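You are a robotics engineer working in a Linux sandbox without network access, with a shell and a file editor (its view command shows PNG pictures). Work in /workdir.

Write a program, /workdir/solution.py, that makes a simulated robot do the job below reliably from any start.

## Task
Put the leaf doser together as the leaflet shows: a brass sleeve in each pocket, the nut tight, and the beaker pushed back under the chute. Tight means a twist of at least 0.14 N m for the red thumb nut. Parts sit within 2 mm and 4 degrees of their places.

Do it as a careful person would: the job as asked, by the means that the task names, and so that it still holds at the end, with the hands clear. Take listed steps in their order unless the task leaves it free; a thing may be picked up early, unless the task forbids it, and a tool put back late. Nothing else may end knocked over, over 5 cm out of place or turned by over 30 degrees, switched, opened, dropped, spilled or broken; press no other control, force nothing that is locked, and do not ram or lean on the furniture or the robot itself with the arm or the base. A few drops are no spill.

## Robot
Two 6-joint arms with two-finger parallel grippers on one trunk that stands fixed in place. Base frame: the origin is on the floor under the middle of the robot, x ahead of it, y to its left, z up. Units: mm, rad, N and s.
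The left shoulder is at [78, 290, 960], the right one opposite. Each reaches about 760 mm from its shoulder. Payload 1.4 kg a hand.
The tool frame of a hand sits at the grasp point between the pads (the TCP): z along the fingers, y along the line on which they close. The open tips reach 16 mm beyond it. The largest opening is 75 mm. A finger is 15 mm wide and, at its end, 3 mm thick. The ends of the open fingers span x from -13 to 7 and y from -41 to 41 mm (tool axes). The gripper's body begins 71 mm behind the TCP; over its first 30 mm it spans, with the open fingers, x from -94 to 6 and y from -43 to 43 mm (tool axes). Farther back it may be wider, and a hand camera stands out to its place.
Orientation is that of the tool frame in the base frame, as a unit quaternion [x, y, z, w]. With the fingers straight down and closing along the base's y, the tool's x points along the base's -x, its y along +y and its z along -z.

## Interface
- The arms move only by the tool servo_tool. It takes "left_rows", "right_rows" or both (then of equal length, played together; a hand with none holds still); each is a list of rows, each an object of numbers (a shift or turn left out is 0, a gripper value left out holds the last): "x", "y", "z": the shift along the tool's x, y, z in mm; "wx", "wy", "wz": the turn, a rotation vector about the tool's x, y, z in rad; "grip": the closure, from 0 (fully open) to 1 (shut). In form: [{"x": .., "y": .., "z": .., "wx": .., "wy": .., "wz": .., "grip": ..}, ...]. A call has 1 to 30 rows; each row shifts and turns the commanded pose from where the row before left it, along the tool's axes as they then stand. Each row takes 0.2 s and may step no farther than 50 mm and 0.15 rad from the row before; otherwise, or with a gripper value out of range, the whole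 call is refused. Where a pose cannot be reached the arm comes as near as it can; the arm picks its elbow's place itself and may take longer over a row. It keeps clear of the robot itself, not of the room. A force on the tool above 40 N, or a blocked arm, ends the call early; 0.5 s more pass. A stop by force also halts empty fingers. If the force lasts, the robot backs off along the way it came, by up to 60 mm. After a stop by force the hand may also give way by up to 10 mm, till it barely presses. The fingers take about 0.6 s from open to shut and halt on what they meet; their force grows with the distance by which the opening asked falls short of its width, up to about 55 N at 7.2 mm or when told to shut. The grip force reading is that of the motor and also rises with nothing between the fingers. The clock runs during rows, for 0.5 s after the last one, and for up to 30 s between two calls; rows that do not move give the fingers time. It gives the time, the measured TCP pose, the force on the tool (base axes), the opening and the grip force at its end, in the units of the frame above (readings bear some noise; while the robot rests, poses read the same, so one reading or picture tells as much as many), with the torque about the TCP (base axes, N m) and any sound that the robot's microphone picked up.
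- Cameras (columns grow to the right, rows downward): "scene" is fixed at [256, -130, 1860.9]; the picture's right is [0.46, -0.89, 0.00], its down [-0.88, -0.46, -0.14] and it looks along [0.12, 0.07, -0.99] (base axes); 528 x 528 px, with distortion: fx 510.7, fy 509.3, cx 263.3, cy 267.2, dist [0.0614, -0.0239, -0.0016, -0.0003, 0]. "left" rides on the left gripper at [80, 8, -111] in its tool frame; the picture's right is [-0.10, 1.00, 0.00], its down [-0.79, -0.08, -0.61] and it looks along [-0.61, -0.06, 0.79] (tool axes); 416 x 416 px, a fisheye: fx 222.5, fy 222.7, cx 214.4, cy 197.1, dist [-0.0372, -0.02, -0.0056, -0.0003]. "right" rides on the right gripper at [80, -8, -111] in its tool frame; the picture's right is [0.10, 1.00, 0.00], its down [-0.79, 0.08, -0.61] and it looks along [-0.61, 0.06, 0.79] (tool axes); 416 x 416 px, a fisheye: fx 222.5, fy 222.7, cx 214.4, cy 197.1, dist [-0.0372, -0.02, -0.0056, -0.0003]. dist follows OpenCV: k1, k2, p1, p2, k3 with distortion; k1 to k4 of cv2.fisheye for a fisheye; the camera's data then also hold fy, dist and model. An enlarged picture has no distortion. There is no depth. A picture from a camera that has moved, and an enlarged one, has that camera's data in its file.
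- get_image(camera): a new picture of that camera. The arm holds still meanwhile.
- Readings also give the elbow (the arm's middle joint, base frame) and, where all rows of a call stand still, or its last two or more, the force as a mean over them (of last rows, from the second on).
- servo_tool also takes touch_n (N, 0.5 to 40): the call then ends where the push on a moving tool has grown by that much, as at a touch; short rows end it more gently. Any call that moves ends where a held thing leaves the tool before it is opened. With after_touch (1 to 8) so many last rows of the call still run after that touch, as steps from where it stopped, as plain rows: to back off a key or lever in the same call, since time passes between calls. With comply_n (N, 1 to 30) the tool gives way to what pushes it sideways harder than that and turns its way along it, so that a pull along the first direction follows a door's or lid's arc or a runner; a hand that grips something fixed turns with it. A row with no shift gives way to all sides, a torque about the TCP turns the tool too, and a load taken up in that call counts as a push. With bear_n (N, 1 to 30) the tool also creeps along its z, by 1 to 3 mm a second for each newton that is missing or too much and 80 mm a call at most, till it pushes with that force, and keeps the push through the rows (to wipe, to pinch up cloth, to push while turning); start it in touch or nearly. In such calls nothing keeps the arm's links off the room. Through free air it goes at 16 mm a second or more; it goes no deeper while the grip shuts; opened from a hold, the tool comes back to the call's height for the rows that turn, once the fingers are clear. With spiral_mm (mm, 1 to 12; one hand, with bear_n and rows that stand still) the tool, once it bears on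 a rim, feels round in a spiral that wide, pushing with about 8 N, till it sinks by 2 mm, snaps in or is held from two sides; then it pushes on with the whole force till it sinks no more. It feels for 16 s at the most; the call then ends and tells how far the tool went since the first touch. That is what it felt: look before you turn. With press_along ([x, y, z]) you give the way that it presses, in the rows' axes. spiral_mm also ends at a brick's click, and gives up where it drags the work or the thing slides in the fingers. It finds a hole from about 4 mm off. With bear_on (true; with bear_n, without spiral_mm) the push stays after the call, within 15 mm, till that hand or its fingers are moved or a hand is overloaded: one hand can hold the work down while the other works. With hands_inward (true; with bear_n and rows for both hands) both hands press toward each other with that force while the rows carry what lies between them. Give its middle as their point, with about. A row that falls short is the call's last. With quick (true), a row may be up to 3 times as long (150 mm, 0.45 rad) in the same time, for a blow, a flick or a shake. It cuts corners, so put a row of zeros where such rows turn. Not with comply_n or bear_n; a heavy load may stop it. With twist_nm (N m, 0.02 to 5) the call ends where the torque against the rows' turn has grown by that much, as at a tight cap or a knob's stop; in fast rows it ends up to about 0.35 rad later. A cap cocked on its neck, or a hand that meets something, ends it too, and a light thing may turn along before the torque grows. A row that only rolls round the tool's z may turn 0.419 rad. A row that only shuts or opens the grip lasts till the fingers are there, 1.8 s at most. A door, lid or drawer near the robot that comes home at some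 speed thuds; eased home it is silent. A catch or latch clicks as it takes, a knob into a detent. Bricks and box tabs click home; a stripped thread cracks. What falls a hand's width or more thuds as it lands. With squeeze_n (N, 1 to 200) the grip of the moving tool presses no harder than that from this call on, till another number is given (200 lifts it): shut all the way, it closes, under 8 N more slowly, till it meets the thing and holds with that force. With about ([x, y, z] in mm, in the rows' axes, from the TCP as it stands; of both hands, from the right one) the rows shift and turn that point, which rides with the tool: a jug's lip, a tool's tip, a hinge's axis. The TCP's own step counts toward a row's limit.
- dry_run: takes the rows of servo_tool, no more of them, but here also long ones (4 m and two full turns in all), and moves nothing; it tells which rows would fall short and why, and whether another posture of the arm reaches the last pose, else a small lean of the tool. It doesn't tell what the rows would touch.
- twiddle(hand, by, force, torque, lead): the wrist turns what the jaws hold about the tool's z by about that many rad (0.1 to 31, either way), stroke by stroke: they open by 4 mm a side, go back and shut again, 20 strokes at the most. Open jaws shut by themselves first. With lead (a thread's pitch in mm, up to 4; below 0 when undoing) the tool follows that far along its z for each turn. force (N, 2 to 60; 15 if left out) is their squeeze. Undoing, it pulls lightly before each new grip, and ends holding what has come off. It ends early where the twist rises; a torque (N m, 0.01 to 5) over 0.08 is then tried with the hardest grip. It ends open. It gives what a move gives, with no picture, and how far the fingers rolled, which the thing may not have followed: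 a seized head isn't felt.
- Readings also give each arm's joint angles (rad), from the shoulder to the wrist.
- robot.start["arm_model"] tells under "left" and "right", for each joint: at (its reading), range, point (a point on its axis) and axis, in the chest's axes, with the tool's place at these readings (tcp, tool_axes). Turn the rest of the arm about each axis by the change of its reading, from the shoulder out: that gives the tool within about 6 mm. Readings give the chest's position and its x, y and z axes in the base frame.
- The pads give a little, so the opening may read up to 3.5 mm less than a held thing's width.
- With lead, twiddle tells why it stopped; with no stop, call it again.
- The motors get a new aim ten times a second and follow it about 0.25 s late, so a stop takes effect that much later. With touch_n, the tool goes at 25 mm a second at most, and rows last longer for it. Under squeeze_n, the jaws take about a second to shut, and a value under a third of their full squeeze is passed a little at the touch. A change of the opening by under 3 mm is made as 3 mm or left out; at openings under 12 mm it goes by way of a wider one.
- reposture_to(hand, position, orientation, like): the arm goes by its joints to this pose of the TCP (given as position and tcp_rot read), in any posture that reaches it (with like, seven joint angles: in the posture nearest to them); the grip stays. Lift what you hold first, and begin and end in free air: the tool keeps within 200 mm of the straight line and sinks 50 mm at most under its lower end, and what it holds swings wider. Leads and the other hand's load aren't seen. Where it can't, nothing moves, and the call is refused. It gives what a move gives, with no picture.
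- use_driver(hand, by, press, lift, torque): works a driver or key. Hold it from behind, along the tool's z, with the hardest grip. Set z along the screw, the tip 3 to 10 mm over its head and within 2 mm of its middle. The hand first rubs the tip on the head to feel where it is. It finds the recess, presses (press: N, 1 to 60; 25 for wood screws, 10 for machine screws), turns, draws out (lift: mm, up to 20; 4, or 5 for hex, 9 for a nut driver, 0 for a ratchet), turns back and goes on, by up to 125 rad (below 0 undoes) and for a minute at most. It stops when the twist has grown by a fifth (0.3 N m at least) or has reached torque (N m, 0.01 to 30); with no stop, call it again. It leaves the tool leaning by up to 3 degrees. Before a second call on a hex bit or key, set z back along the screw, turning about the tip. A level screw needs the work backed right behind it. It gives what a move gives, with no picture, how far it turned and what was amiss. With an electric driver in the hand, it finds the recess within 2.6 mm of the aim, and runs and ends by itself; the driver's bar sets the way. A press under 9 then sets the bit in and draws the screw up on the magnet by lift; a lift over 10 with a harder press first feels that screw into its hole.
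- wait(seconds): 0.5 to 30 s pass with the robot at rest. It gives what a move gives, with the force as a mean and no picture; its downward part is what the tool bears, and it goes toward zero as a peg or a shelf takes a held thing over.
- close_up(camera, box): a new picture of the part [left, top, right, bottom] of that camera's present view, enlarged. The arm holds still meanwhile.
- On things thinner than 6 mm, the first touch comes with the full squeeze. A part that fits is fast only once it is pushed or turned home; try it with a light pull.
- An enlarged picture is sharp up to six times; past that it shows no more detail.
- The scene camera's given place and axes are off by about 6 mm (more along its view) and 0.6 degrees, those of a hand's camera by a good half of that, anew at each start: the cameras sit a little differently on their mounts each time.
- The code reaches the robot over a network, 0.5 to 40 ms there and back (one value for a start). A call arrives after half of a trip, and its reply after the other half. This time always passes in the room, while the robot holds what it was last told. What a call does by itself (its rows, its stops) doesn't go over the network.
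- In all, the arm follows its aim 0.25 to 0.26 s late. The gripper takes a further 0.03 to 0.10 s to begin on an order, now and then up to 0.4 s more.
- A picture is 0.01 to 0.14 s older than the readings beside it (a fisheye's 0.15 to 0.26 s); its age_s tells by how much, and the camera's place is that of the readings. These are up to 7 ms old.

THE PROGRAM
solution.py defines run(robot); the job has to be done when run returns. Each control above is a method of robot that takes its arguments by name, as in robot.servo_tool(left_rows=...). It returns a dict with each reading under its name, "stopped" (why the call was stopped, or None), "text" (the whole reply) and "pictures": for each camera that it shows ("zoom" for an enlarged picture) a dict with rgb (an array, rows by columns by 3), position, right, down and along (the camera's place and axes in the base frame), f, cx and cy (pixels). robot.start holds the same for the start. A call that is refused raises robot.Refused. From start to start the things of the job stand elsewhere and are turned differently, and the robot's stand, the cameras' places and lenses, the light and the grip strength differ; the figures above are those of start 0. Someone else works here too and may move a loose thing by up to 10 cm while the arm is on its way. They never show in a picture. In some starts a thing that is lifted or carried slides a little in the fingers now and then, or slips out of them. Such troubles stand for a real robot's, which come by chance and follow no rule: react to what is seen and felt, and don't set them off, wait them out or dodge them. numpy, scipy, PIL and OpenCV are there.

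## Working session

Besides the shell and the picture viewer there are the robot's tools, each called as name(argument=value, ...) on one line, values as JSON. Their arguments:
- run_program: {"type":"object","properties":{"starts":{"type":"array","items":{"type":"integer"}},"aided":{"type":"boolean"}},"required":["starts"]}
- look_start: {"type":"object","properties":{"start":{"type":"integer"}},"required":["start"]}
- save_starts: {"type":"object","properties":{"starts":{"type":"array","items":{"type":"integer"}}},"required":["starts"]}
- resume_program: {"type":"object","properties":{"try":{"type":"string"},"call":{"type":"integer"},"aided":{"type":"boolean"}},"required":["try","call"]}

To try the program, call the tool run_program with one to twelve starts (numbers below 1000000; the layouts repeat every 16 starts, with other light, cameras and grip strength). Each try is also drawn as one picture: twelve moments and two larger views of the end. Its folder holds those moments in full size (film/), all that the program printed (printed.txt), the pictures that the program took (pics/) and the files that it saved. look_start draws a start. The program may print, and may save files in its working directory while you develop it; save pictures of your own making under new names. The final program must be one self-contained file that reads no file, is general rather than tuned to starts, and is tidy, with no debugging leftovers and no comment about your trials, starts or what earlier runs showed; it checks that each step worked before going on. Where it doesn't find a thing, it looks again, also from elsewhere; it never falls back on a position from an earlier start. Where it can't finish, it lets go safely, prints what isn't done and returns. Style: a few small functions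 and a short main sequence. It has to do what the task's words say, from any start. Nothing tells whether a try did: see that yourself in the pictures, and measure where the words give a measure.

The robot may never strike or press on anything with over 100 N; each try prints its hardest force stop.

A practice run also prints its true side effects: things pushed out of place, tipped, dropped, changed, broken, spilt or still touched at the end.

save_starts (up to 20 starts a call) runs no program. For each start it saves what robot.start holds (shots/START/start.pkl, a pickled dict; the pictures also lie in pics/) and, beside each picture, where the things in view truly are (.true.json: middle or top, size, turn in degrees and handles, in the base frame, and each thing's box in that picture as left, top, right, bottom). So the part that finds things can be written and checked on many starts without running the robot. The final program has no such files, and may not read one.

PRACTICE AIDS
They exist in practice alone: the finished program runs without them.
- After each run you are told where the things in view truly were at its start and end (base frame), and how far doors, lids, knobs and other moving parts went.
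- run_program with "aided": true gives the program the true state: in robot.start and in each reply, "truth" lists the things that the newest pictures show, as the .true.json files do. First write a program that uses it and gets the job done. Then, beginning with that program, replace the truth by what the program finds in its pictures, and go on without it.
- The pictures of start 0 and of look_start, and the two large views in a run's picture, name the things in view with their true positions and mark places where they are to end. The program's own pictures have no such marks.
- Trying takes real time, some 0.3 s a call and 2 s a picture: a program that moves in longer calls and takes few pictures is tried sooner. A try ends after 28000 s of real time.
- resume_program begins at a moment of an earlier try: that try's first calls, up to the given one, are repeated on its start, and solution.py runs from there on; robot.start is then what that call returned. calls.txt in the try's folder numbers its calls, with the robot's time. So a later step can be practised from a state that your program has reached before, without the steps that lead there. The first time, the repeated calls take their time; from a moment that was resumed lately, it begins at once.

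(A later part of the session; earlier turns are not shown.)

View /workdir/pics/m0.png

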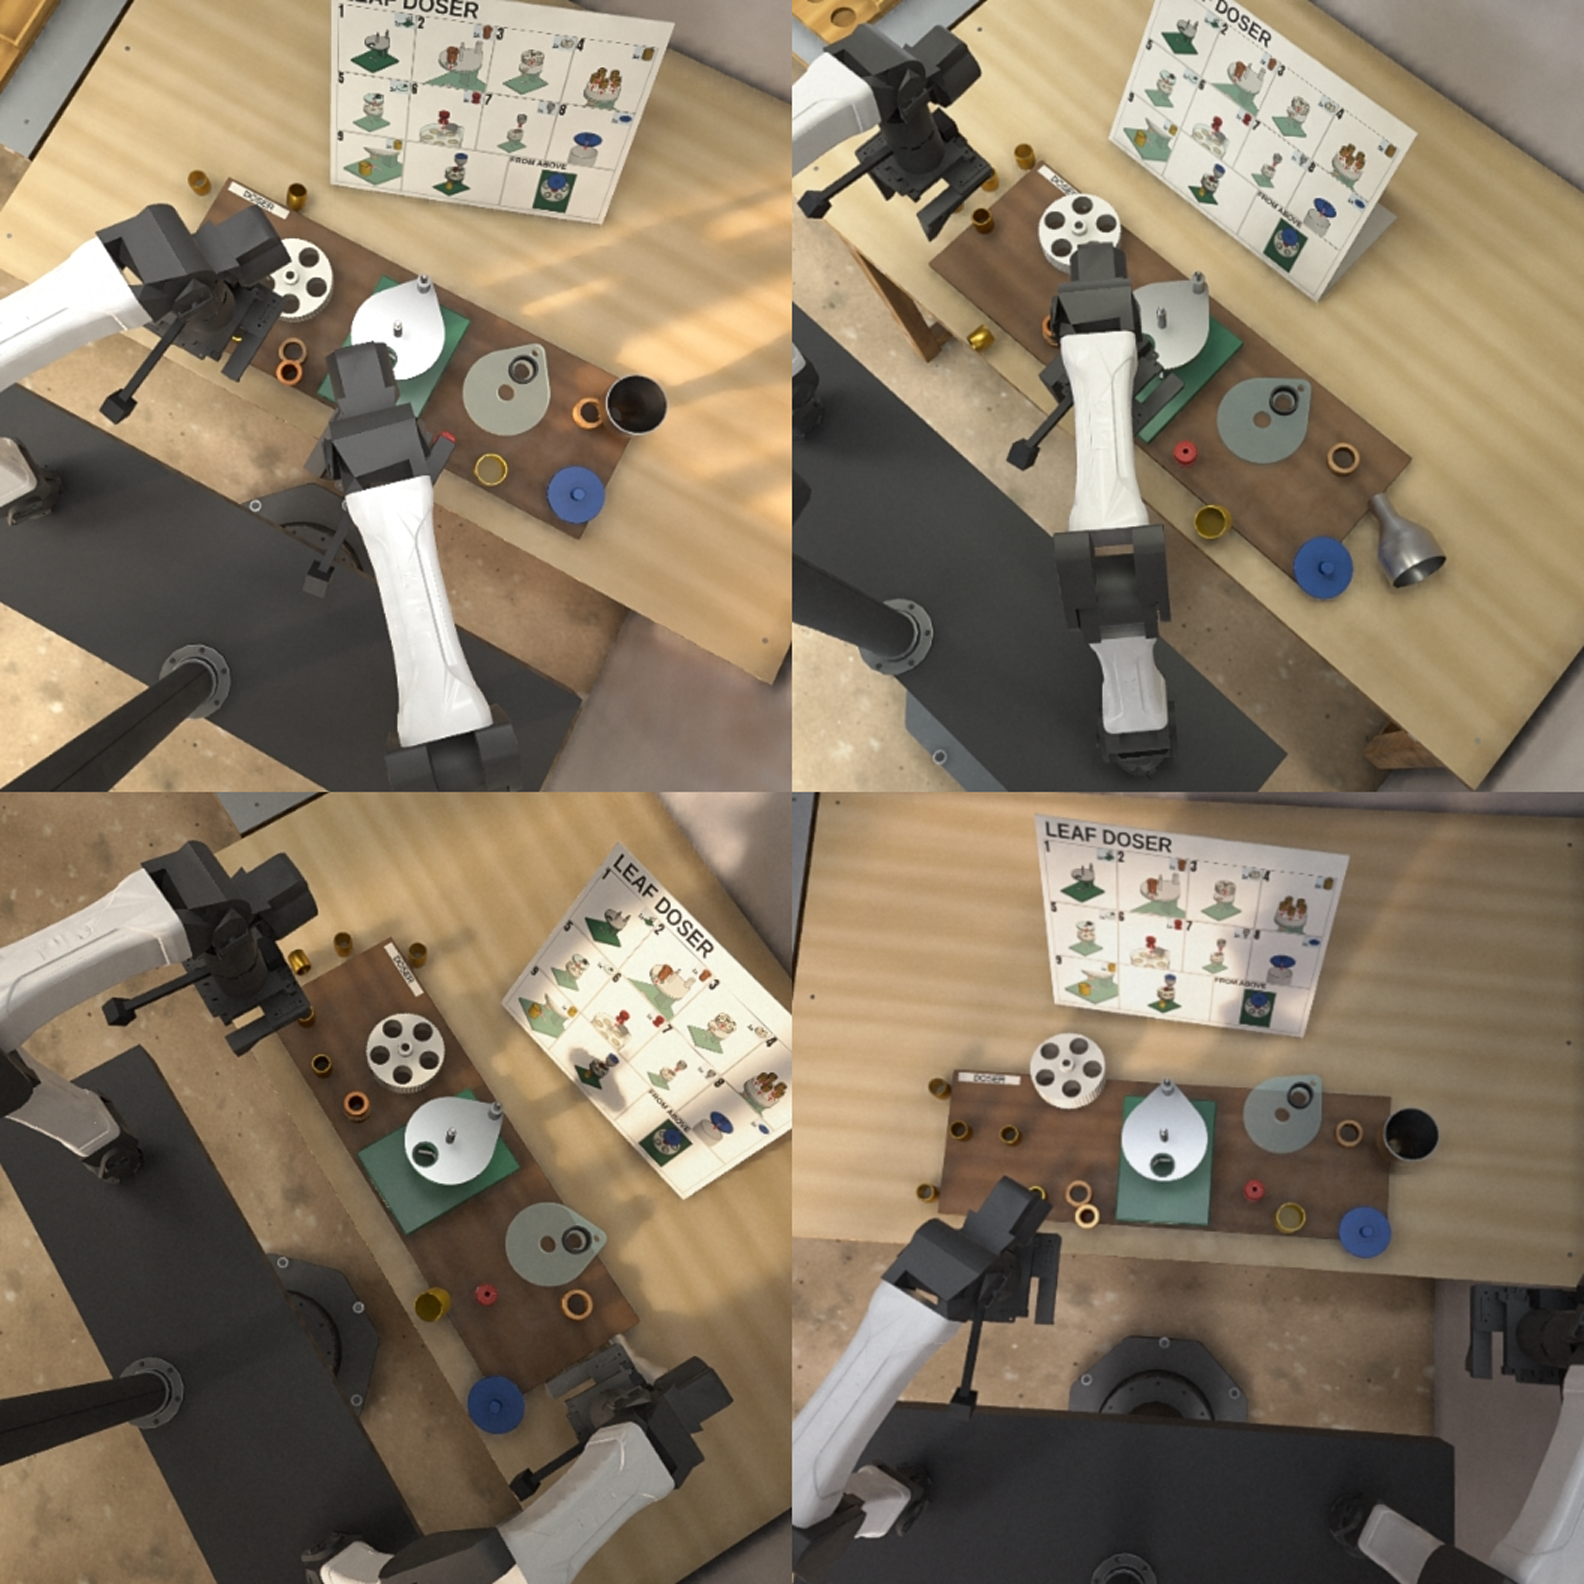

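```bash
cd /workdir; cat > solution.py <<'E'
import numpy as np, cv2, pickle
def run(robot):
    print([a for a in dir(robot) if not a.startswith('_')])
    boxes=[[215,0,335,80],[320,0,450,90],[215,60,335,150],[320,70,450,160]]
    for b in boxes:
        r=robot.close_up(camera='scene',box=b)
        print(r['text'][:300], {k:(v.shape if k=='rgb' else v) for k,v in r['pictures']['zoom'].items()})
    for b in [[215,0,275,60],[270,0,330,70],[325,10,385,75],[380,20,440,85],[215,45,275,100],[265,55,325,110],[320,60,380,115],[370,70,430,125],[215,85,275,140],[265,90,325,145],[330,95,420,155]]:
        r=robot.close_up(camera='scene',box=b)
E
```

```text
(no output)
```

run_program(starts=[0])

```text
start 0: the program ran to its end; ended at 0 s after 15 calls; force stops 0; side effects: none; picture: runs/003_start0/film.png
truly, at the start (base frame, mm): copper chute middle [358.0, 109.0, 759.0], turned 41.0 degrees; dosing wheel middle [484.0, 178.0, 761.0], turned -101.0 degrees; brass dosing sleeve middle [378.0, 206.0, 755.0], turned -168.0 degrees; brass dosing sleeve middle [419.0, 281.0, 755.0], turned 20.0 degrees; brass dosing sleeve middle [553.0, 381.0, 745.0], turned -97.0 degrees; brass dosing sleeve middle [455.0, 366.0, 745.0], turned -5.0 degrees; brass dosing sleeve middle [603.0, 239.0, 749.0], turned 157.0 degrees; wheel cover middle [497.0, -182.0, 754.0], turned -98.0 degrees; steel hopper middle [530.0, -333.0, 797.0], turned -66.0 degrees; hopper lid middle [400.0, -335.0, 754.0], turned -176.0 degrees; catch beaker middle [371.0, -210.0, 761.0], turned -90.0 degrees; red thumb nut middle [375.0, -135.0, 756.0], turned -90.0 degrees; doser stand middle [455.0, -10.0, 824.0], turned -90.0 degrees; doser board middle [465.0, -10.0, 745.0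], turned -90.0 degrees
truly, at the end (base frame, mm): copper chute middle [358.0, 109.0, 759.0], turned 41.0 degrees; dosing wheel middle [484.0, 178.0, 761.0], turned -101.0 degrees; brass dosing sleeve middle [378.0, 206.0, 755.0], turned -168.0 degrees; brass dosing sleeve middle [419.0, 281.0, 755.0], turned 20.0 degrees; brass dosing sleeve middle [553.0, 381.0, 745.0], turned -97.0 degrees; brass dosing sleeve middle [455.0, 366.0, 745.0], turned -5.0 degrees; brass dosing sleeve middle [603.0, 239.0, 749.0], turned 157.0 degrees; wheel cover middle [497.0, -182.0, 754.0], turned -98.0 degrees; steel hopper middle [530.0, -333.0, 797.0], turned -66.0 degrees; hopper lid middle [400.0, -335.0, 754.0], turned -176.0 degrees; catch beaker middle [371.0, -210.0, 761.0], turned -90.0 degrees; red thumb nut middle [375.0, -135.0, 756.0], turned -90.0 degrees; doser stand middle [455.0, -10.0, 824.0], turned -90.0 degrees; doser board middle [465.0, -10.0, 745.0], turned -90.0 degrees
['Refused', 'start']
4.44 times; it has an f, cx and cy of its own {'position': array([ 256. , -130. , 1860.9]), 'right': array([ 0.4639, -0.8859,  0.    ]), 'down': array([-0.877 , -0.4593, -0.1408]), 'along': array([ 0.1247,  0.0653, -0.99  ]), 'f': 2269.2, 'cx': 212.3, 'cy': 1174.9, 'age_s': 0.105, 'rgb': (528, 528, 3)}
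4.12 times; it has an f, cx and cy of its own {'position': array([ 256. , -130. , 1860.9]), 'right': array([ 0.4639, -0.8859,  0.    ]), 'down': array([-0.877 , -0.4593, -0.1408]), 'along': array([ 0.1247,  0.0653, -0.99  ]), 'f': 2102.3, 'cx': -229.7, 'cy': 1088.4, 'age_s': 0.078, 'rgb': (528, 528, 3)}
4.42 times; it has an f, cx and cy of its own {'position': array([ 256. , -130. , 1860.9]), 'right': array([ 0.4639, -0.8859,  0.    ]), 'down': array([-0.877 , -0.4593, -0.1408]), 'along': array([ 0.1247,  0.0653, -0.99  ]), 'f': 2258.5, 'cx': 212.4, 'cy': 976.8, 'age_s': 0.051, 'rgb': (528, 528, 3)}
4.10 times; it has an f, cx and cy of its own {'position': array([ 256. , -130. , 1860.9]), 'right': array([ 0.4639, -0.8859,  0.    ]), 'down': array([-0.877 , -0.4593, -0.1408]), 'along': array([ 0.1247,  0.0653, -0.99  ]), 'f': 2095.7, 'cx': -230.4, 'cy': 883.2, 'age_s': 0.081, 'rgb': (528, 528, 3)}
```

```bash
cd /workdir; ls runs/003_start0 runs/003_start0/pics runs/003_start0/film; cat runs/003_start0/calls.txt; python3 -c "
import cv2,glob,numpy as np
f=sorted(glob.glob('runs/003_start0/pics/*zoom*.png'))
a=[cv2.imread(x) for x in f]
cv2.imwrite('pics/a.png',np.vstack([np.hstack(a[:2]),np.hstack(a[2:4])]))
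b=a[4:]+[a[0]*0]
cv2.imwrite('pics/b.png',np.vstack([np.hstack(b[:4]),np.hstack(b[4:8]),np.hstack(b[8:12])]))
"
```

```text
runs/003_start0:
calls.txt
film
film.png
pics
printed.txt
solution.py

runs/003_start0/film:
00_0s.png
01_0s.png
02_0s.png
03_0s.png
04_0s.png
05_0s.png
06_0s.png
07_0s.png
08_0s.png
09_0s.png
10_0s.png
11_0s.png

runs/003_start0/pics:
000_left.json
000_left.png
000_right.json
000_right.png
000_scene.json
000_scene.png
001_zoom.json
001_zoom.png
002_zoom.json
002_zoom.png
003_zoom.json
003_zoom.png
004_zoom.json
004_zoom.png
005_zoom.json
005_zoom.png
006_zoom.json
006_zoom.png
007_zoom.json
007_zoom.png
008_zoom.json
008_zoom.png
009_zoom.json
009_zoom.png
010_zoom.json
010_zoom.png
011_zoom.json
011_zoom.png
012_zoom.json
012_zoom.png
013_zoom.json
013_zoom.png
014_zoom.json
014_zoom.png
015_zoom.json
015_zoom.png
1 0.0 s close_up
2 0.1 s close_up
3 0.1 s close_up
4 0.1 s close_up
5 0.2 s close_up
6 0.2 s close_up
7 0.2 s close_up
8 0.3 s close_up
9 0.3 s close_up
10 0.3 s close_up
11 0.4 s close_up
12 0.4 s close_up
13 0.4 s close_up
14 0.5 s close_up
15 0.5 s close_up
```

View /workdir/pics/b.png

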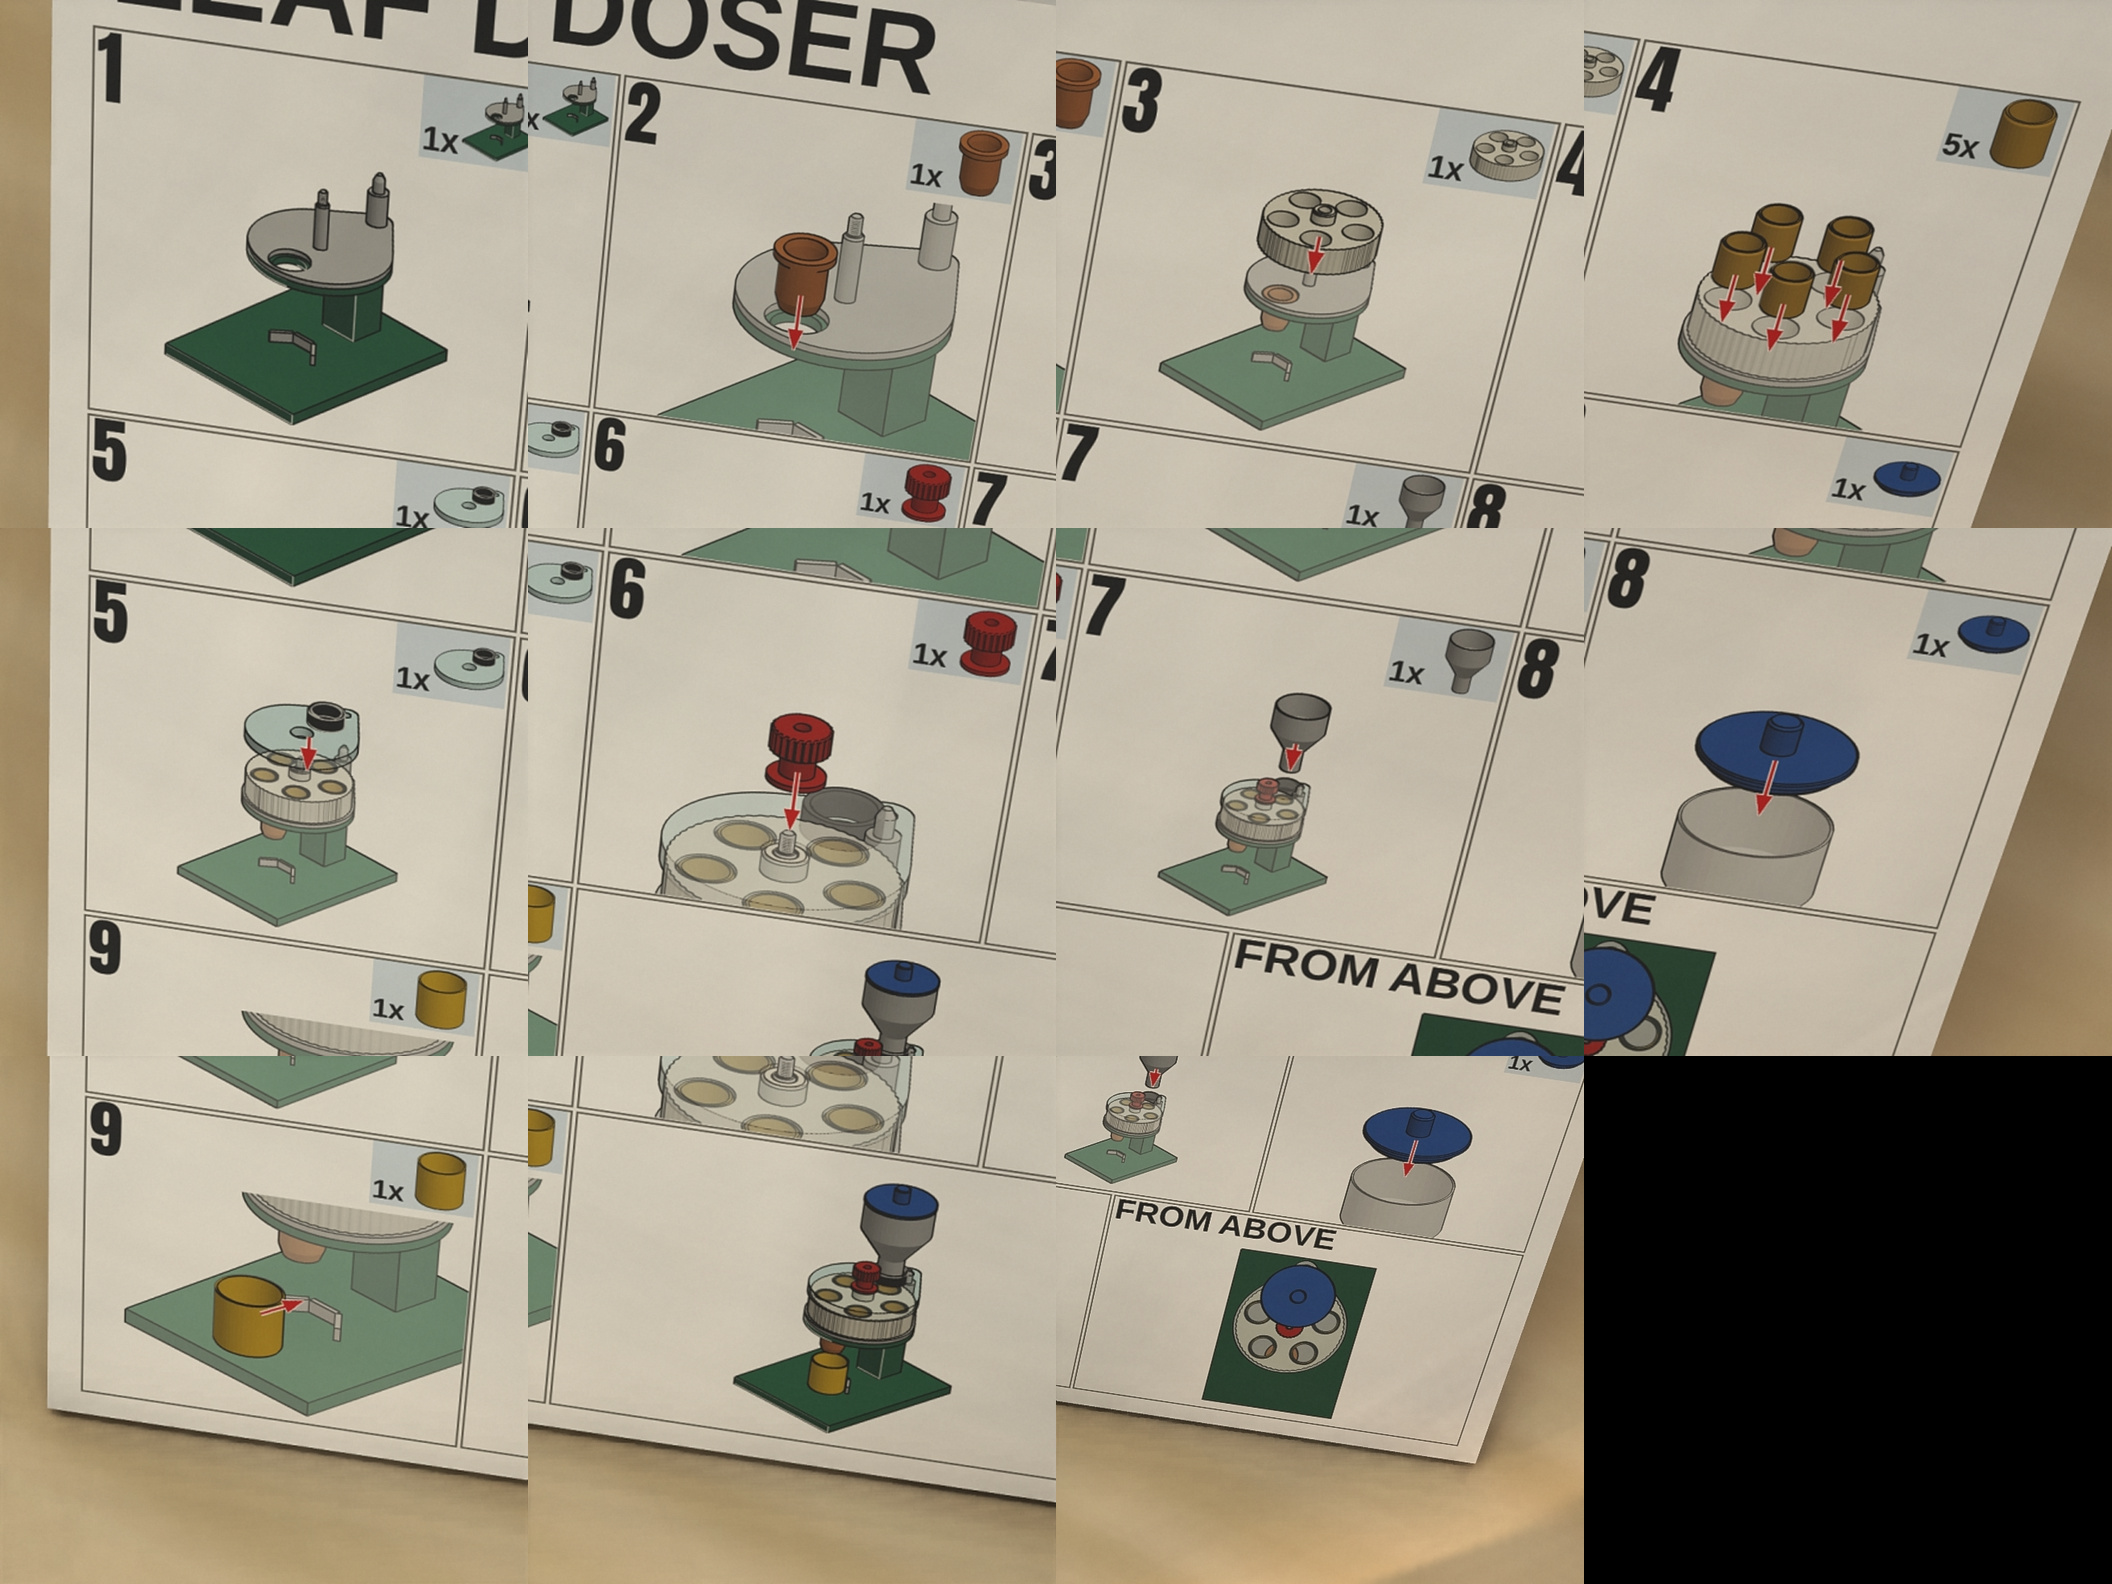

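View /workdir/runs/003_start0/film.png

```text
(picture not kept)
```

```bash
cd /workdir; mkdir -p dev; cat > dev/kin.py <<'E'
import numpy as np
from scipy.spatial.transform import Rotation as Rot
J=[0,1,3,4,5,6]
def T_(R=None,p=None):
    T=np.eye(4)
    if R is not None: T[:3,:3]=R
    if p is not None: T[:3,3]=p
    return T
def rv(v): return Rot.from_rotvec(v).as_matrix()
class Kin:
    def __init__(s,start,side):
        m=start['arm_model'][side]
        C=np.array(start['chest axes']).T; c=np.array(start['chest position'])
        s.q0=np.array(m['at'])[J]; s.lim=np.array(m['range'])[J]
        s.pt=np.array(m['point'])[J]@C.T+c
        ax=np.array(m['axis'])[J]@C.T; s.ax=ax/np.linalg.norm(ax,axis=1)[:,None]
        s.T0=T_(Rot.from_matrix(C@np.array(m['tool_axes']).T).as_matrix(),C@m['tcp']+c)
    def fk(s,q,jac=False):
        T=np.eye(4); A=[];P=[]
        for a,p,d in zip(s.ax,s.pt,q-s.q0):
            A.append(T[:3,:3]@a);P.append(T[:3,:3]@p+T[:3,3])
            R=rv(a*d); T=T@T_(R,p-R@p)
        T=T@s.T0
        if jac:
            A=np.array(A);P=np.array(P)
            return T,np.vstack([np.cross(A,T[:3,3]-P).T,A.T]),P
        return T
    def ik(s,T,q=None,n=60):
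        q=s.q0.copy() if q is None else q.copy()
        W=np.array([1,1,1,200,200,200.])
        for i in range(n):
            F,Jm,_=s.fk(q,True)
            e=np.r_[T[:3,3]-F[:3,3],Rot.from_matrix(T[:3,:3]@F[:3,:3].T).as_rotvec()]*W
            if np.abs(e).max()<0.02: break
            A=Jm*W[:,None]
            d=np.linalg.solve(A.T@A+25*np.eye(6),A.T@e)
            d*=min(1,0.3/np.abs(d).max())
            q=np.clip(q+d,s.lim[:,0],s.lim[:,1])
        return q,np.linalg.norm(e)
DOWN=np.diag([-1.,1,-1])
def down(yaw=0,pitch=0,roll=0):
    return rv([0,0,yaw])@rv([0,-pitch,0])@rv([roll,0,0])@DOWN
E
cat > dev/t1.py <<'E'
import pickle,sys
sys.path.insert(0,'dev')
from kin import *
np.set_printoptions(precision=2,suppress=True,linewidth=150)
s=pickle.load(open('shots/0/start.pkl','rb'))
k=Kin(s,'right')
print(down(0,0.5))
print('reach radius vs z: wrist pitch; err')
for z in [745,800,850,900,950,1000,1030,1060,1100]:
    row=[]
    for r in range(200,760,50):
        q,e=k.ik(T_(down(),[60+r,-300,z]))
        row.append('%5.2f%s'%(q[3],' ' if e<0.5 else '*'))
    print(z,' '.join(row))
print(list(range(200,760,50)))
for s_ in range(16):
    s=pickle.load(open(f'shots/{s_}/start.pkl','rb'))
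    print(s_,s['left_position'],s['right_position'],s['chest position'],s['pictures']['scene']['position'],s['pictures']['scene']['along'],s['pictures']['scene']['f'],s['pictures']['left']['f'])
E
python3 dev/t1.py
```

```text
[[-0.88  0.    0.48]
 [ 0.    1.    0.  ]
 [-0.48  0.   -0.88]]
reach radius vs z: wrist pitch; err
745  0.28   0.38   0.49   0.62   0.77   0.97   1.26*  1.30*  1.22*  1.35*  1.37*  1.35*
800  0.54   0.60   0.68   0.79   0.92   1.12   1.41*  1.42*  1.47*  1.47*  1.44*  0.86*
850  0.77   0.80   0.86   0.95   1.08   1.28   1.54*  1.54*  1.54*  1.54*  1.21*  1.24*
900  0.99   1.00   1.05   1.13   1.25   1.50   1.54*  1.54*  1.33*  1.36*  1.35*  1.33*
950  1.20   1.20   1.24   1.32   1.46   1.54*  1.54*  1.39*  1.38*  1.38*  1.38*  1.38*
1000  1.40   1.40   1.44   1.53   1.54*  1.54*  1.40*  1.39*  1.39*  1.39*  1.39*  1.39*
1030  1.52   1.52   1.54*  1.54*  1.54*  1.42*  1.40*  1.40*  1.39*  1.39*  1.39*  1.39*
1060  1.54*  1.54*  1.54*  1.54*  1.44*  1.42*  1.41*  1.40*  1.40*  1.39*  1.39*  1.39*
1100  1.54*  1.54*  1.54*  1.45*  1.43*  1.42*  1.41*  1.41*  1.40*  1.39*  1.39*  1.39*
[200, 250, 300, 350, 400, 450, 500, 550, 600, 650, 700, 750]
0 [302.4, 148.2, 1013.5] [259.0, -84.0, 1013.7] [-0.2, 0.0, 959.9] [ 256.  -130.  1860.9] [ 0.12  0.07 -0.99] 510.7 222.5
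1 [322.0, 315.7, 1013.3] [270.3, -32.4, 1013.8] [-0.1, -0.1, 960.0] [  61.1 -361.6 2132.1] [ 0.26  0.23 -0.94] 691.0 222.5
2 [279.7, 322.1, 1012.9] [397.0, -303.7, 884.5] [-0.0, -0.2, 960.1] [ 274.2  -95.3 1867.2] [ 0.09  0.16 -0.98] 495.7 222.5
3 [303.5, 144.5, 1014.0] [281.9, -435.4, 1011.1] [0.1, -0.0, 960.1] [ 344.6  -65.6 1848.7] [ 0.14  0.01 -0.99] 465.6 222.5
4 [268.4, 292.4, 1012.2] [400.4, -304.0, 884.6] [-0.1, -0.1, 959.9] [ 214.6 -105.3 1879.7] [ 0.14  0.11 -0.98] 435.6 222.5
5 [256.6, 468.6, 1010.8] [265.9, -458.0, 1010.6] [-0.2, -0.0, 959.9] [  37.4  -64.8 2193. ] [ 0.31  0.08 -0.95] 549.0 222.5
6 [223.5, 506.0, 1011.9] [264.8, -74.9, 1013.0] [-0.1, -0.1, 960.0] [ 225.  -485.6 1680.4] [ 0.24  0.47 -0.85] 478.9 222.5
7 [289.8, 172.2, 1013.1] [264.1, -67.8, 1013.2] [-0.0, 0.1, 960.0] [  98.1   62.  2157.7] [ 0.26 -0.06 -0.96] 686.7 222.5
8 [279.6, 187.4, 1032.8] [261.3, -87.2, 1013.9] [-0.1, 0.1, 959.8] [  21.2  695.  1433.6] [ 0.45 -0.63 -0.64] 705.5 222.5
9 [244.6, 486.5, 1011.9] [279.5, -441.9, 1009.3] [0.1, -0.1, 960.0] [ 193.5   96.2 1873.4] [ 0.2  -0.16 -0.97] 476.7 222.5
10 [251.8, 472.5, 1012.1] [271.8, -451.4, 1010.2] [0.1, 0.2, 960.1] [  27.7  -80.4 2182.9] [ 0.35  0.11 -0.93] 551.6 222.5
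11 [306.6, 247.4, 1012.3] [398.7, -296.9, 885.2] [0.1, 0.0, 959.9] [ 272.8  135.9 1876.1] [ 0.18 -0.08 -0.98] 539.5 222.5
12 [334.0, 276.4, 1013.5] [391.6, -297.5, 885.7] [-0.1, 0.0, 960.0] [ 286.1 -153.7 1871.4] [ 0.19  0.18 -0.96] 456.7 222.5
13 [216.1, 507.9, 1010.8] [297.3, -408.6, 1011.4] [0.2, -0.2, 959.8] [ 264.1  -86.2 1882.2] [ 0.12  0.1  -0.99] 449.4 222.5
14 [274.8, 188.3, 1012.6] [267.5, -64.2, 1013.2] [0.1, 0.1, 960.0] [ 163.4 -143.1 1812.6] [ 0.2   0.09 -0.98] 478.0 222.5
15 [257.7, 463.9, 1010.7] [299.8, -145.8, 1012.7] [-0.1, -0.2, 960.1] [ 233.7  577.9 1664.1] [ 0.21 -0.59 -0.78] 593.5 222.5
```

```bash
cd /workdir; cat > dev/t2.py <<'E'
import pickle,sys
sys.path.insert(0,'dev')
from kin import *
np.set_printoptions(precision=2,suppress=True,linewidth=150)
s=pickle.load(open('shots/0/start.pkl','rb'))
k=Kin(s,'right')
q=k.q0.copy(); q[0]=0;q[1]=0;q[2]=np.pi/2;q[3]=0;q[4]=np.pi/2;q[5]=0
T,Jm,P=k.fk(q,True);print(T,P,Jm[3:].T)
k2=Kin(s,'left');T,Jm,P=k2.fk(q,True);print(T,P,Jm[3:].T)
for roll in [0,np.pi/2,2.0]:
  print('min pitch, roll',roll, list(range(350,760,50)))
  for z in [745,800,850,900,950,1000,1030,1060]:
    row=[]
    for r in range(350,760,50):
        best=None
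        for a in range(-40,95,5):
            R=down(0,np.radians(a))@rv([0,0,roll])
            q,e=k.ik(T_(R,[60+r,-300,z]),np.array([0,.5,1.3,.8,1.57,-roll]),n=30)
            if e<0.5 and q[3]<1.5 and q[2]>0.45: best=a;break
        row.append('%5s'%best)
    print(z,' '.join(row))
E
python3 dev/t2.py
```

```text
[[   0.     -0.      1.    565.23]
 [   0.      1.      0.   -299.77]
 [  -1.      0.      0.   1240.01]
 [   0.      0.      0.      1.  ]] [[  59.92 -299.98  919.  ]
 [  79.9  -299.95  959.9 ]
 [  79.96 -299.93 1223.88]
 [ 324.89 -299.89 1283.93]
 [ 398.91 -299.88 1323.48]
 [ 434.2  -299.86 1283.96]] [[ 0.  0.  1.]
 [-0.  1.  0.]
 [-0.  1. -0.]
 [-0.  1.  0.]
 [ 0.  0. -1.]
 [ 1.  0.  0.]]
[[   0.     -0.      1.    565.06]
 [   0.      1.      0.    300.21]
 [  -1.      0.      0.   1239.95]
 [   0.      0.      0.      1.  ]] [[  59.68  300.02  919.  ]
 [  79.68  300.03  959.9 ]
 [  79.73  300.04 1223.87]
 [ 324.69  300.05 1283.9 ]
 [ 398.7   300.17 1323.4 ]
 [ 434.01  300.14 1283.88]] [[ 0.  0. -1.]
 [-0.  1.  0.]
 [-0.  1.  0.]
 [-0.  1. -0.]
 [-0. -0.  1.]
 [-1. -0. -0.]]
min pitch, roll 0 [350, 400, 450, 500, 550, 600, 650, 700, 750]
745   -30   -20    -5     5    15    30    40    55  None
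800   -25   -15    -5     5    20    30    40    55    75
850   -20   -10     0    10    20    30    45    55    75
900   -15    -5     5    15    25    35    45    60    75
950    -5     0    10    20    30    40    50    65    80
1000     5    10    15    25    35    45    55    70    85
1030    10    15    20    30    40    50    60    70    85
1060    15    20    25    35    45    50    65    75    90
min pitch, roll 1.5707963267948966 [350, 400, 450, 500, 550, 600, 650, 700, 750]
745    50    50    50    50    50    50    50    50  None
800    50    50    50    50    50    50    50    50    70
850    50    50    50    50    50    50    50    50    70
900    50    50    50    50    50    50    50    50    70
950    50    50    50    50    50    50    50    55    70
1000    50    50    50    50    50    50    50    60    75
1030    50    50    50    50    50    50    55    65    85
1060    50    50    50    50    50    50    55    65    90
min pitch, roll 2.0 [350, 400, 450, 500, 550, 600, 650, 700, 750]
745  None  None  None  None  None  None  None  None  None
800  None  None  None  None  None  None  None  None  None
850  None  None  None  None  None  None  None  None  None
900  None  None  None  None  None  None  None  None  None
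950  None  None  None  None  None  None  None  None  None
1000  None  None  None  None  None  None  None  None  None
1030  None  None  None  None  None  None  None  None  None
1060  None  None  None  None  None  None  None  None  None
```

View /workdir/pics/m2.png

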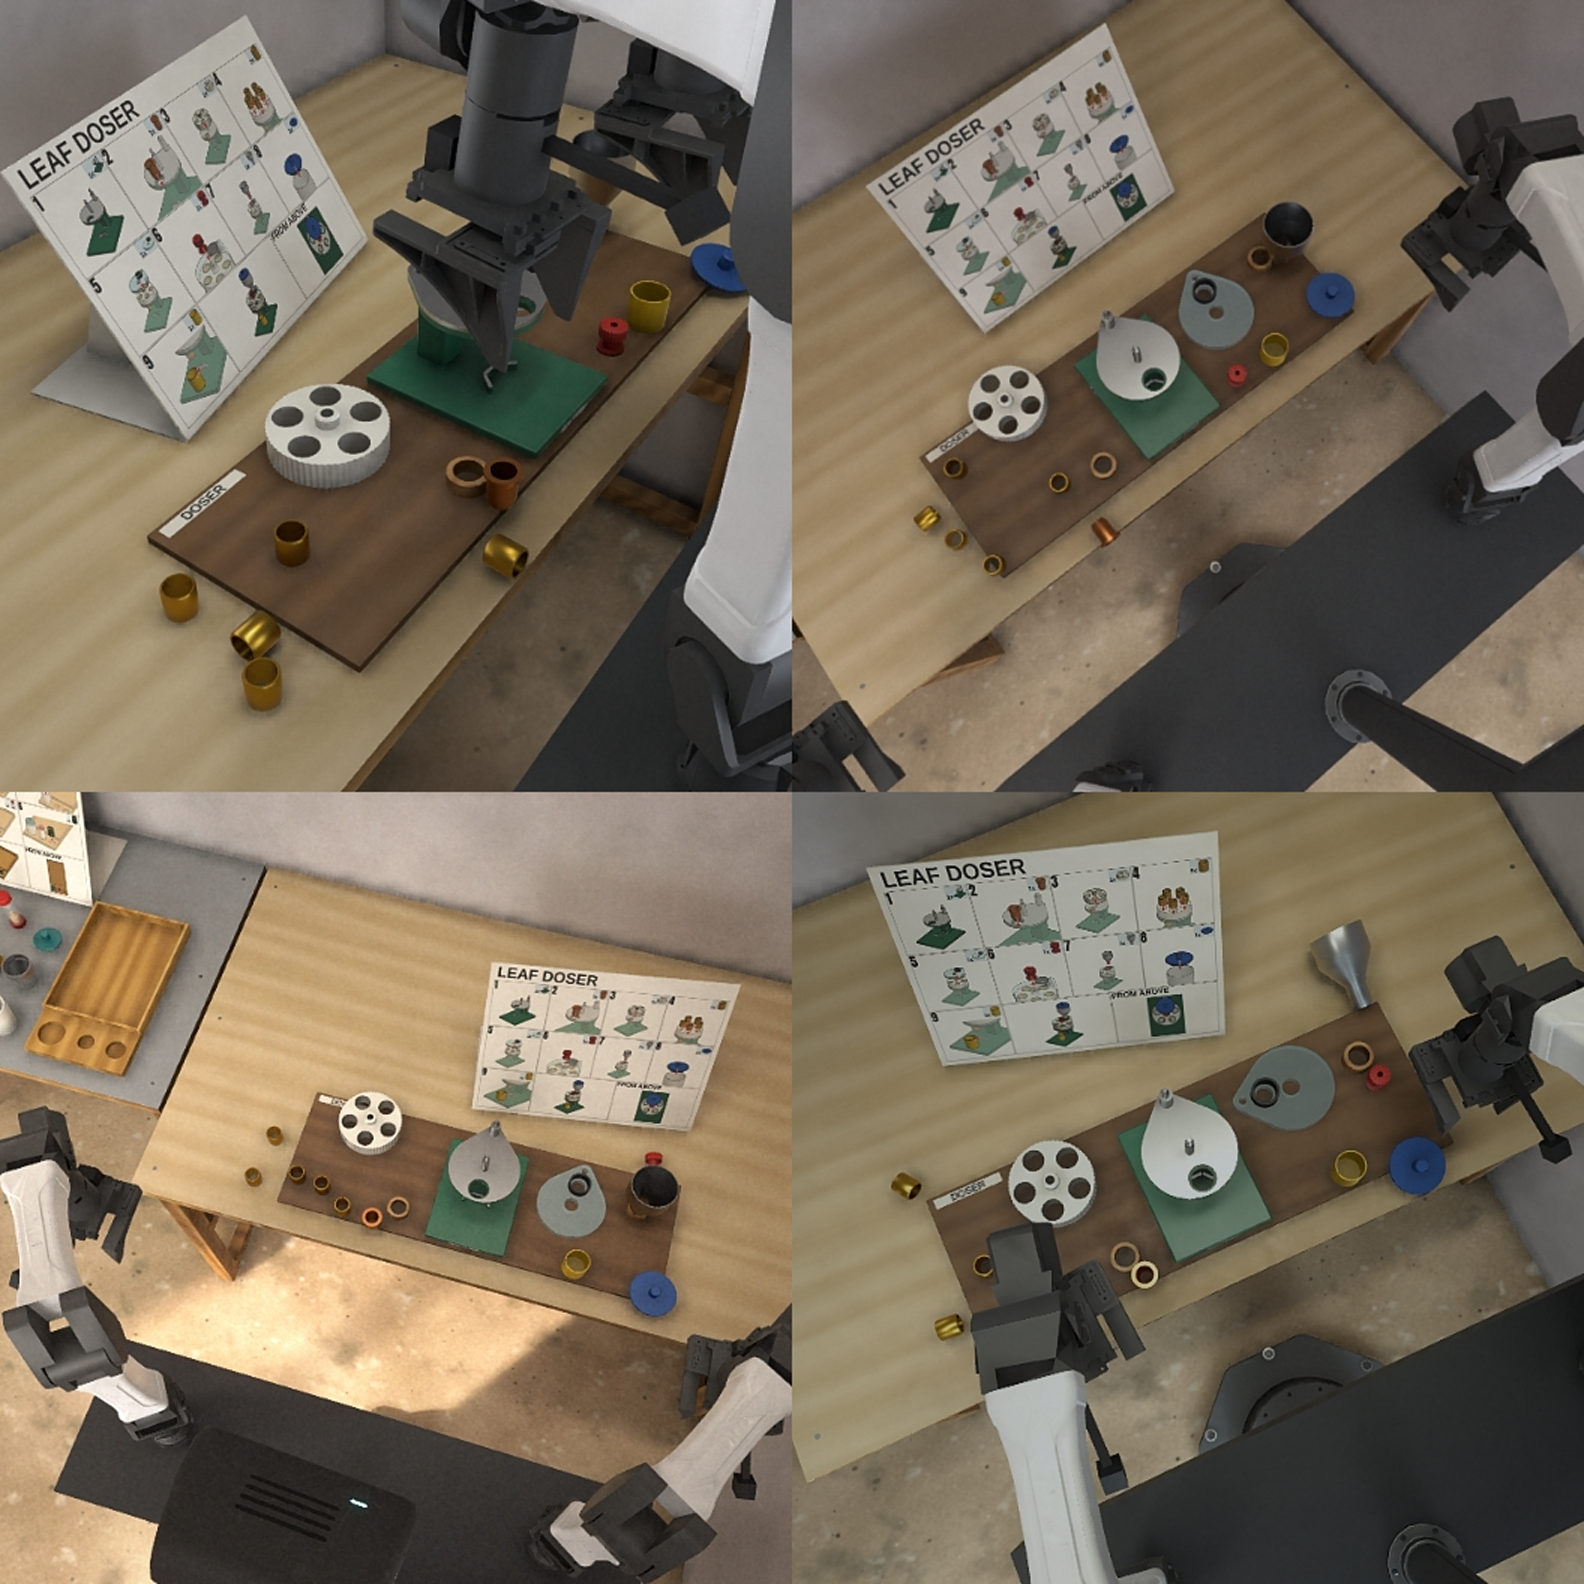

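```bash
cd /workdir; cat > dev/base.py <<'E'
import numpy as np, cv2, pickle, time
from scipy.spatial.transform import Rotation as Rot
np.set_printoptions(precision=2,suppress=True,linewidth=170)
def T_(R=None,p=None):
    T=np.eye(4)
    if R is not None: T[:3,:3]=R
    if p is not None: T[:3,3]=p
    return T
def rv(v): return Rot.from_rotvec(v).as_matrix()
def lg(R): return Rot.from_matrix(R).as_rotvec()
DOWN=np.diag([-1.,1,-1])
def down(yaw=0,pitch=0,roll=0):
    return rv([0,0,np.radians(yaw)])@rv([0,-np.radians(pitch),0])@rv([np.radians(roll),0,0])@DOWN
def pose(r,side): return T_(Rot.from_quat(r[side+'_tcp_rot']).as_matrix(),r[side+'_position'])
def rows_to(A,B,step=40,turn=0.12,n=None):
    w=lg(A[:3,:3].T@B[:3,:3]); d=B[:3,3]-A[:3,3]
    n=n or int(max(1,np.ceil(np.linalg.norm(d)/step),np.ceil(np.linalg.norm(w)/turn)))
    rows=[]
    for i in range(n):
        s=(A[:3,:3]@rv(w*i/n)).T@d/n
        rows.append(dict(x=s[0],y=s[1],z=s[2],wx=w[0]/n,wy=w[1]/n,wz=w[2]/n))
    return [{k:float(v) for k,v in r.items()} for r in rows]
class Log:
    def __init__(s,robot): s.r=robot; s.log=[('start',{},robot.start)]; s.start=robot.start; s.Refused=robot.Refused
    def __getattr__(s,name):
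        def f(**kw):
            t=time.time(); r=getattr(s.r,name)(**kw); s.log.append((name,kw,r)); return r
        return f
    def save(s): pickle.dump(s.log,open('log.pkl','wb'))
E
cat > solution.py <<'E'
import sys; sys.path.insert(0,'/workdir/dev')
from base import *
def run(robot):
    import os; print(os.getcwd())
    robot=Log(robot)
    cmd={s:pose(robot.start,s) for s in ('left','right')}
    def go(side,T,tag='',**kw):
        t=time.time()
        r=robot.servo_tool(**{side+'_rows':rows_to(cmd[side],T)},**kw); cmd[side]=T
        M=pose(r,side)
        print(tag,'%.1f'%r['time_s'],'cmd',T[:3,3],'err',M[:3,3]-T[:3,3],np.degrees(lg(M[:3,:3]@T[:3,:3].T)),'F',r[side+'_contact_force'],r[side+'_torque'],r['stopped'],list(r.get('pictures',{})),'%.1f'%(time.time()-t))
        return r
    r=go('left',T_(down(0,10),[330,330,980]))
    print(r['text'])
    T=T_(down(30,20),[400,-70,950])
    go('right',T)
    for i in range(3): go('right',T,'zero')
    for ax in range(3):
        for d in [1]*6+[-1]*10+[1]*4:
            T=T.copy(); T[ax,3]+=d; go('right',T,'ax%d'%ax)
    t=time.time(); r=robot.get_image(camera='right'); print(r['text'],time.time()-t)
    t=time.time(); r=robot.close_up(camera='right',box=[140,100,290,250]); print(r['text'],r['pictures']['zoom'].keys(),time.time()-t)
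    r=robot.dry_run(right_rows=rows_to(T,T_(down(30,0),[600,-70,950]))); print(r)
    robot.save()
E
```

```text
(no output)
```

run_program(starts=[0])

```text
start 0: the program ran to its end; ended at 49 s after 68 calls; force stops 0; side effects: none; picture: runs/004_start0/film.png
truly, at the start (base frame, mm): copper chute middle [358.0, 109.0, 759.0], turned 41.0 degrees; dosing wheel middle [484.0, 178.0, 761.0], turned -101.0 degrees; brass dosing sleeve middle [378.0, 206.0, 755.0], turned -168.0 degrees; brass dosing sleeve middle [419.0, 281.0, 755.0], turned 20.0 degrees; brass dosing sleeve middle [553.0, 381.0, 745.0], turned -97.0 degrees; brass dosing sleeve middle [455.0, 366.0, 745.0], turned -5.0 degrees; brass dosing sleeve middle [603.0, 239.0, 749.0], turned 157.0 degrees; wheel cover middle [497.0, -182.0, 754.0], turned -98.0 degrees; steel hopper middle [530.0, -333.0, 797.0], turned -66.0 degrees; hopper lid middle [400.0, -335.0, 754.0], turned -176.0 degrees; catch beaker middle [371.0, -210.0, 761.0], turned -90.0 degrees; red thumb nut middle [375.0, -135.0, 756.0], turned -90.0 degrees; doser stand middle [455.0, -10.0, 824.0], turned -90.0 degrees; doser board middle [465.0, -10.0, 745.0], turned -90.0 degrees
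truly, at the end (base frame, mm): copper chute middle [358.0, 109.0, 759.0], turned 41.0 degrees; dosing wheel middle [484.0, 178.0, 761.0], turned -101.0 degrees; brass dosing sleeve middle [378.0, 206.0, 755.0], turned -168.0 degrees; brass dosing sleeve middle [419.0, 281.0, 755.0], turned 20.0 degrees; brass dosing sleeve middle [553.0, 381.0, 745.0], turned -97.0 degrees; brass dosing sleeve middle [455.0, 366.0, 745.0], turned -5.0 degrees; brass dosing sleeve middle [603.0, 239.0, 749.0], turned 157.0 degrees; wheel cover middle [497.0, -182.0, 754.0], turned -98.0 degrees; steel hopper middle [530.0, -333.0, 797.0], turned -66.0 degrees; hopper lid middle [400.0, -335.0, 754.0], turned -176.0 degrees; catch beaker middle [371.0, -210.0, 761.0], turned -90.0 degrees; red thumb nut middle [375.0, -135.0, 756.0], turned -90.0 degrees; doser stand middle [455.0, -10.0, 824.0], turned -90.0 degrees; doser board middle [465.0, -10.0, 745.0], turned -90.0 degrees; leaf doser leaflet middle [810.0, 41.0, 863.0], turned -71.0 degrees
70. 955.] err [-1.6 -1.6 -7. ] [-0.34  0.48 -0.13] F [-2.2, -0.1, -1.5] [-0.01, -0.05, 0.0] None [] 0.3
ax2 39.1 cmd [400. -70. 956.] err [-0.6 -0.5 -6. ] [-0.3   0.25 -0.03] F [-0.9, -0.6, -1.5] [0.04, -0.08, 0.02] None [] 0.4
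ax2 39.9 cmd [400. -70. 955.] err [-0.6 -0.5 -5. ] [-0.3   0.25 -0.03] F [-0.4, 0.7, -0.6] [0.01, 0.02, -0.01] None [] 0.5
ax2 40.6 cmd [400. -70. 954.] err [-0.6 -0.3 -4. ] [-0.3   0.25 -0.03] F [-1.9, 0.3, -0.8] [0.01, 0.0, 0.01] None [] 0.5
ax2 41.3 cmd [400. -70. 953.] err [-0.6 -0.3 -2.9] [-0.3   0.25 -0.03] F [0.1, -1.5, -1.3] [0.01, -0.04, 0.03] None [] 0.4
ax2 42.1 cmd [400. -70. 952.] err [-0.4 -0.6 -1.9] [-0.25  0.15 -0.15] F [0.2, -0.1, -0.4] [0.04, 0.0, 0.0] None [] 0.8
ax2 42.8 cmd [400. -70. 951.] err [-0.3 -0.8 -1. ] [-0.25  0.15 -0.15] F [0.2, 0.8, -0.4] [-0.03, 0.04, 0.05] None [] 0.4
ax2 43.5 cmd [400. -70. 950.] err [-0.3 -0.7 -0.1] [-0.25  0.15 -0.15] F [1.1, 1.3, 1.3] [-0.02, -0.02, 0.02] None [] 0.4
ax2 44.2 cmd [400. -70. 949.] err [-0.2 -0.8  0.9] [-0.25  0.15 -0.15] F [1.1, 0.7, 0.6] [-0.05, 0.03, 0.05] None [] 0.4
ax2 45.0 cmd [400. -70. 948.] err [-0.3 -0.9  0.9] [-0.25  0.15 -0.15] F [1.2, 1.5, 0.9] [-0.03, 0.02, 0.0] None [] 0.4
ax2 45.7 cmd [400. -70. 947.] err [ 0.  -1.1  1.1] [-0.25  0.15 -0.15] F [0.9, 0.8, 1.2] [-0.05, 0.04, -0.02] None [] 0.4
ax2 46.4 cmd [400. -70. 946.] err [-0.4 -0.2  1. ] [-0.3   0.25 -0.03] F [1.5, 1.0, 0.4] [-0.07, 0.05, 0.02] None [] 0.4
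ax2 47.1 cmd [400. -70. 947.] err [-0.2 -0.7  0.2] [-0.28  0.26 -0.14] F [1.1, 0.1, 0.1] [-0.04, 0.01, 0.01] None [] 0.9
ax2 47.9 cmd [400. -70. 948.] err [-0.2 -0.7 -0.9] [-0.28  0.26 -0.14] F [0.6, 0.7, 0.3] [-0.04, 0.01, -0.04] None [] 0.4
ax2 48.6 cmd [400. -70. 949.] err [-0.3 -0.5 -1.7] [-0.27  0.15 -0.04] F [-0.9, -0.5, -0.7] [0.0, 0.02, 0.01] None [] 0.6
ax2 49.3 cmd [400. -70. 950.] err [-0.3 -0.5 -2.7] [-0.27  0.15 -0.04] F [-1.0, 0.2, -0.8] [0.0, -0.02, -0.03] None [] 0.4
taken 1.4705486297607422
2.44 times; it has an f, cx and cy of its own dict_keys(['position', 'right', 'down', 'along', 'f', 'cx', 'cy', 'age_s', 'rgb']) 0.7284605503082275
{'stopped': None, 'text': 'right hand would fall short: row 3, 4, 5 (row 3: joint 4 at its end (1 is at the shoulder); short by 34.0 mm and 0.07 rad; no clear posture reaches the last pose from here)', 'right hand would fall short': 'row 3, 4, 5 (row 3: joint 4 at its end (1 is at the shoulder); short by 34.0 mm and 0.07 rad; no clear posture reaches the last pose from here)', 'pictures': {}}
```

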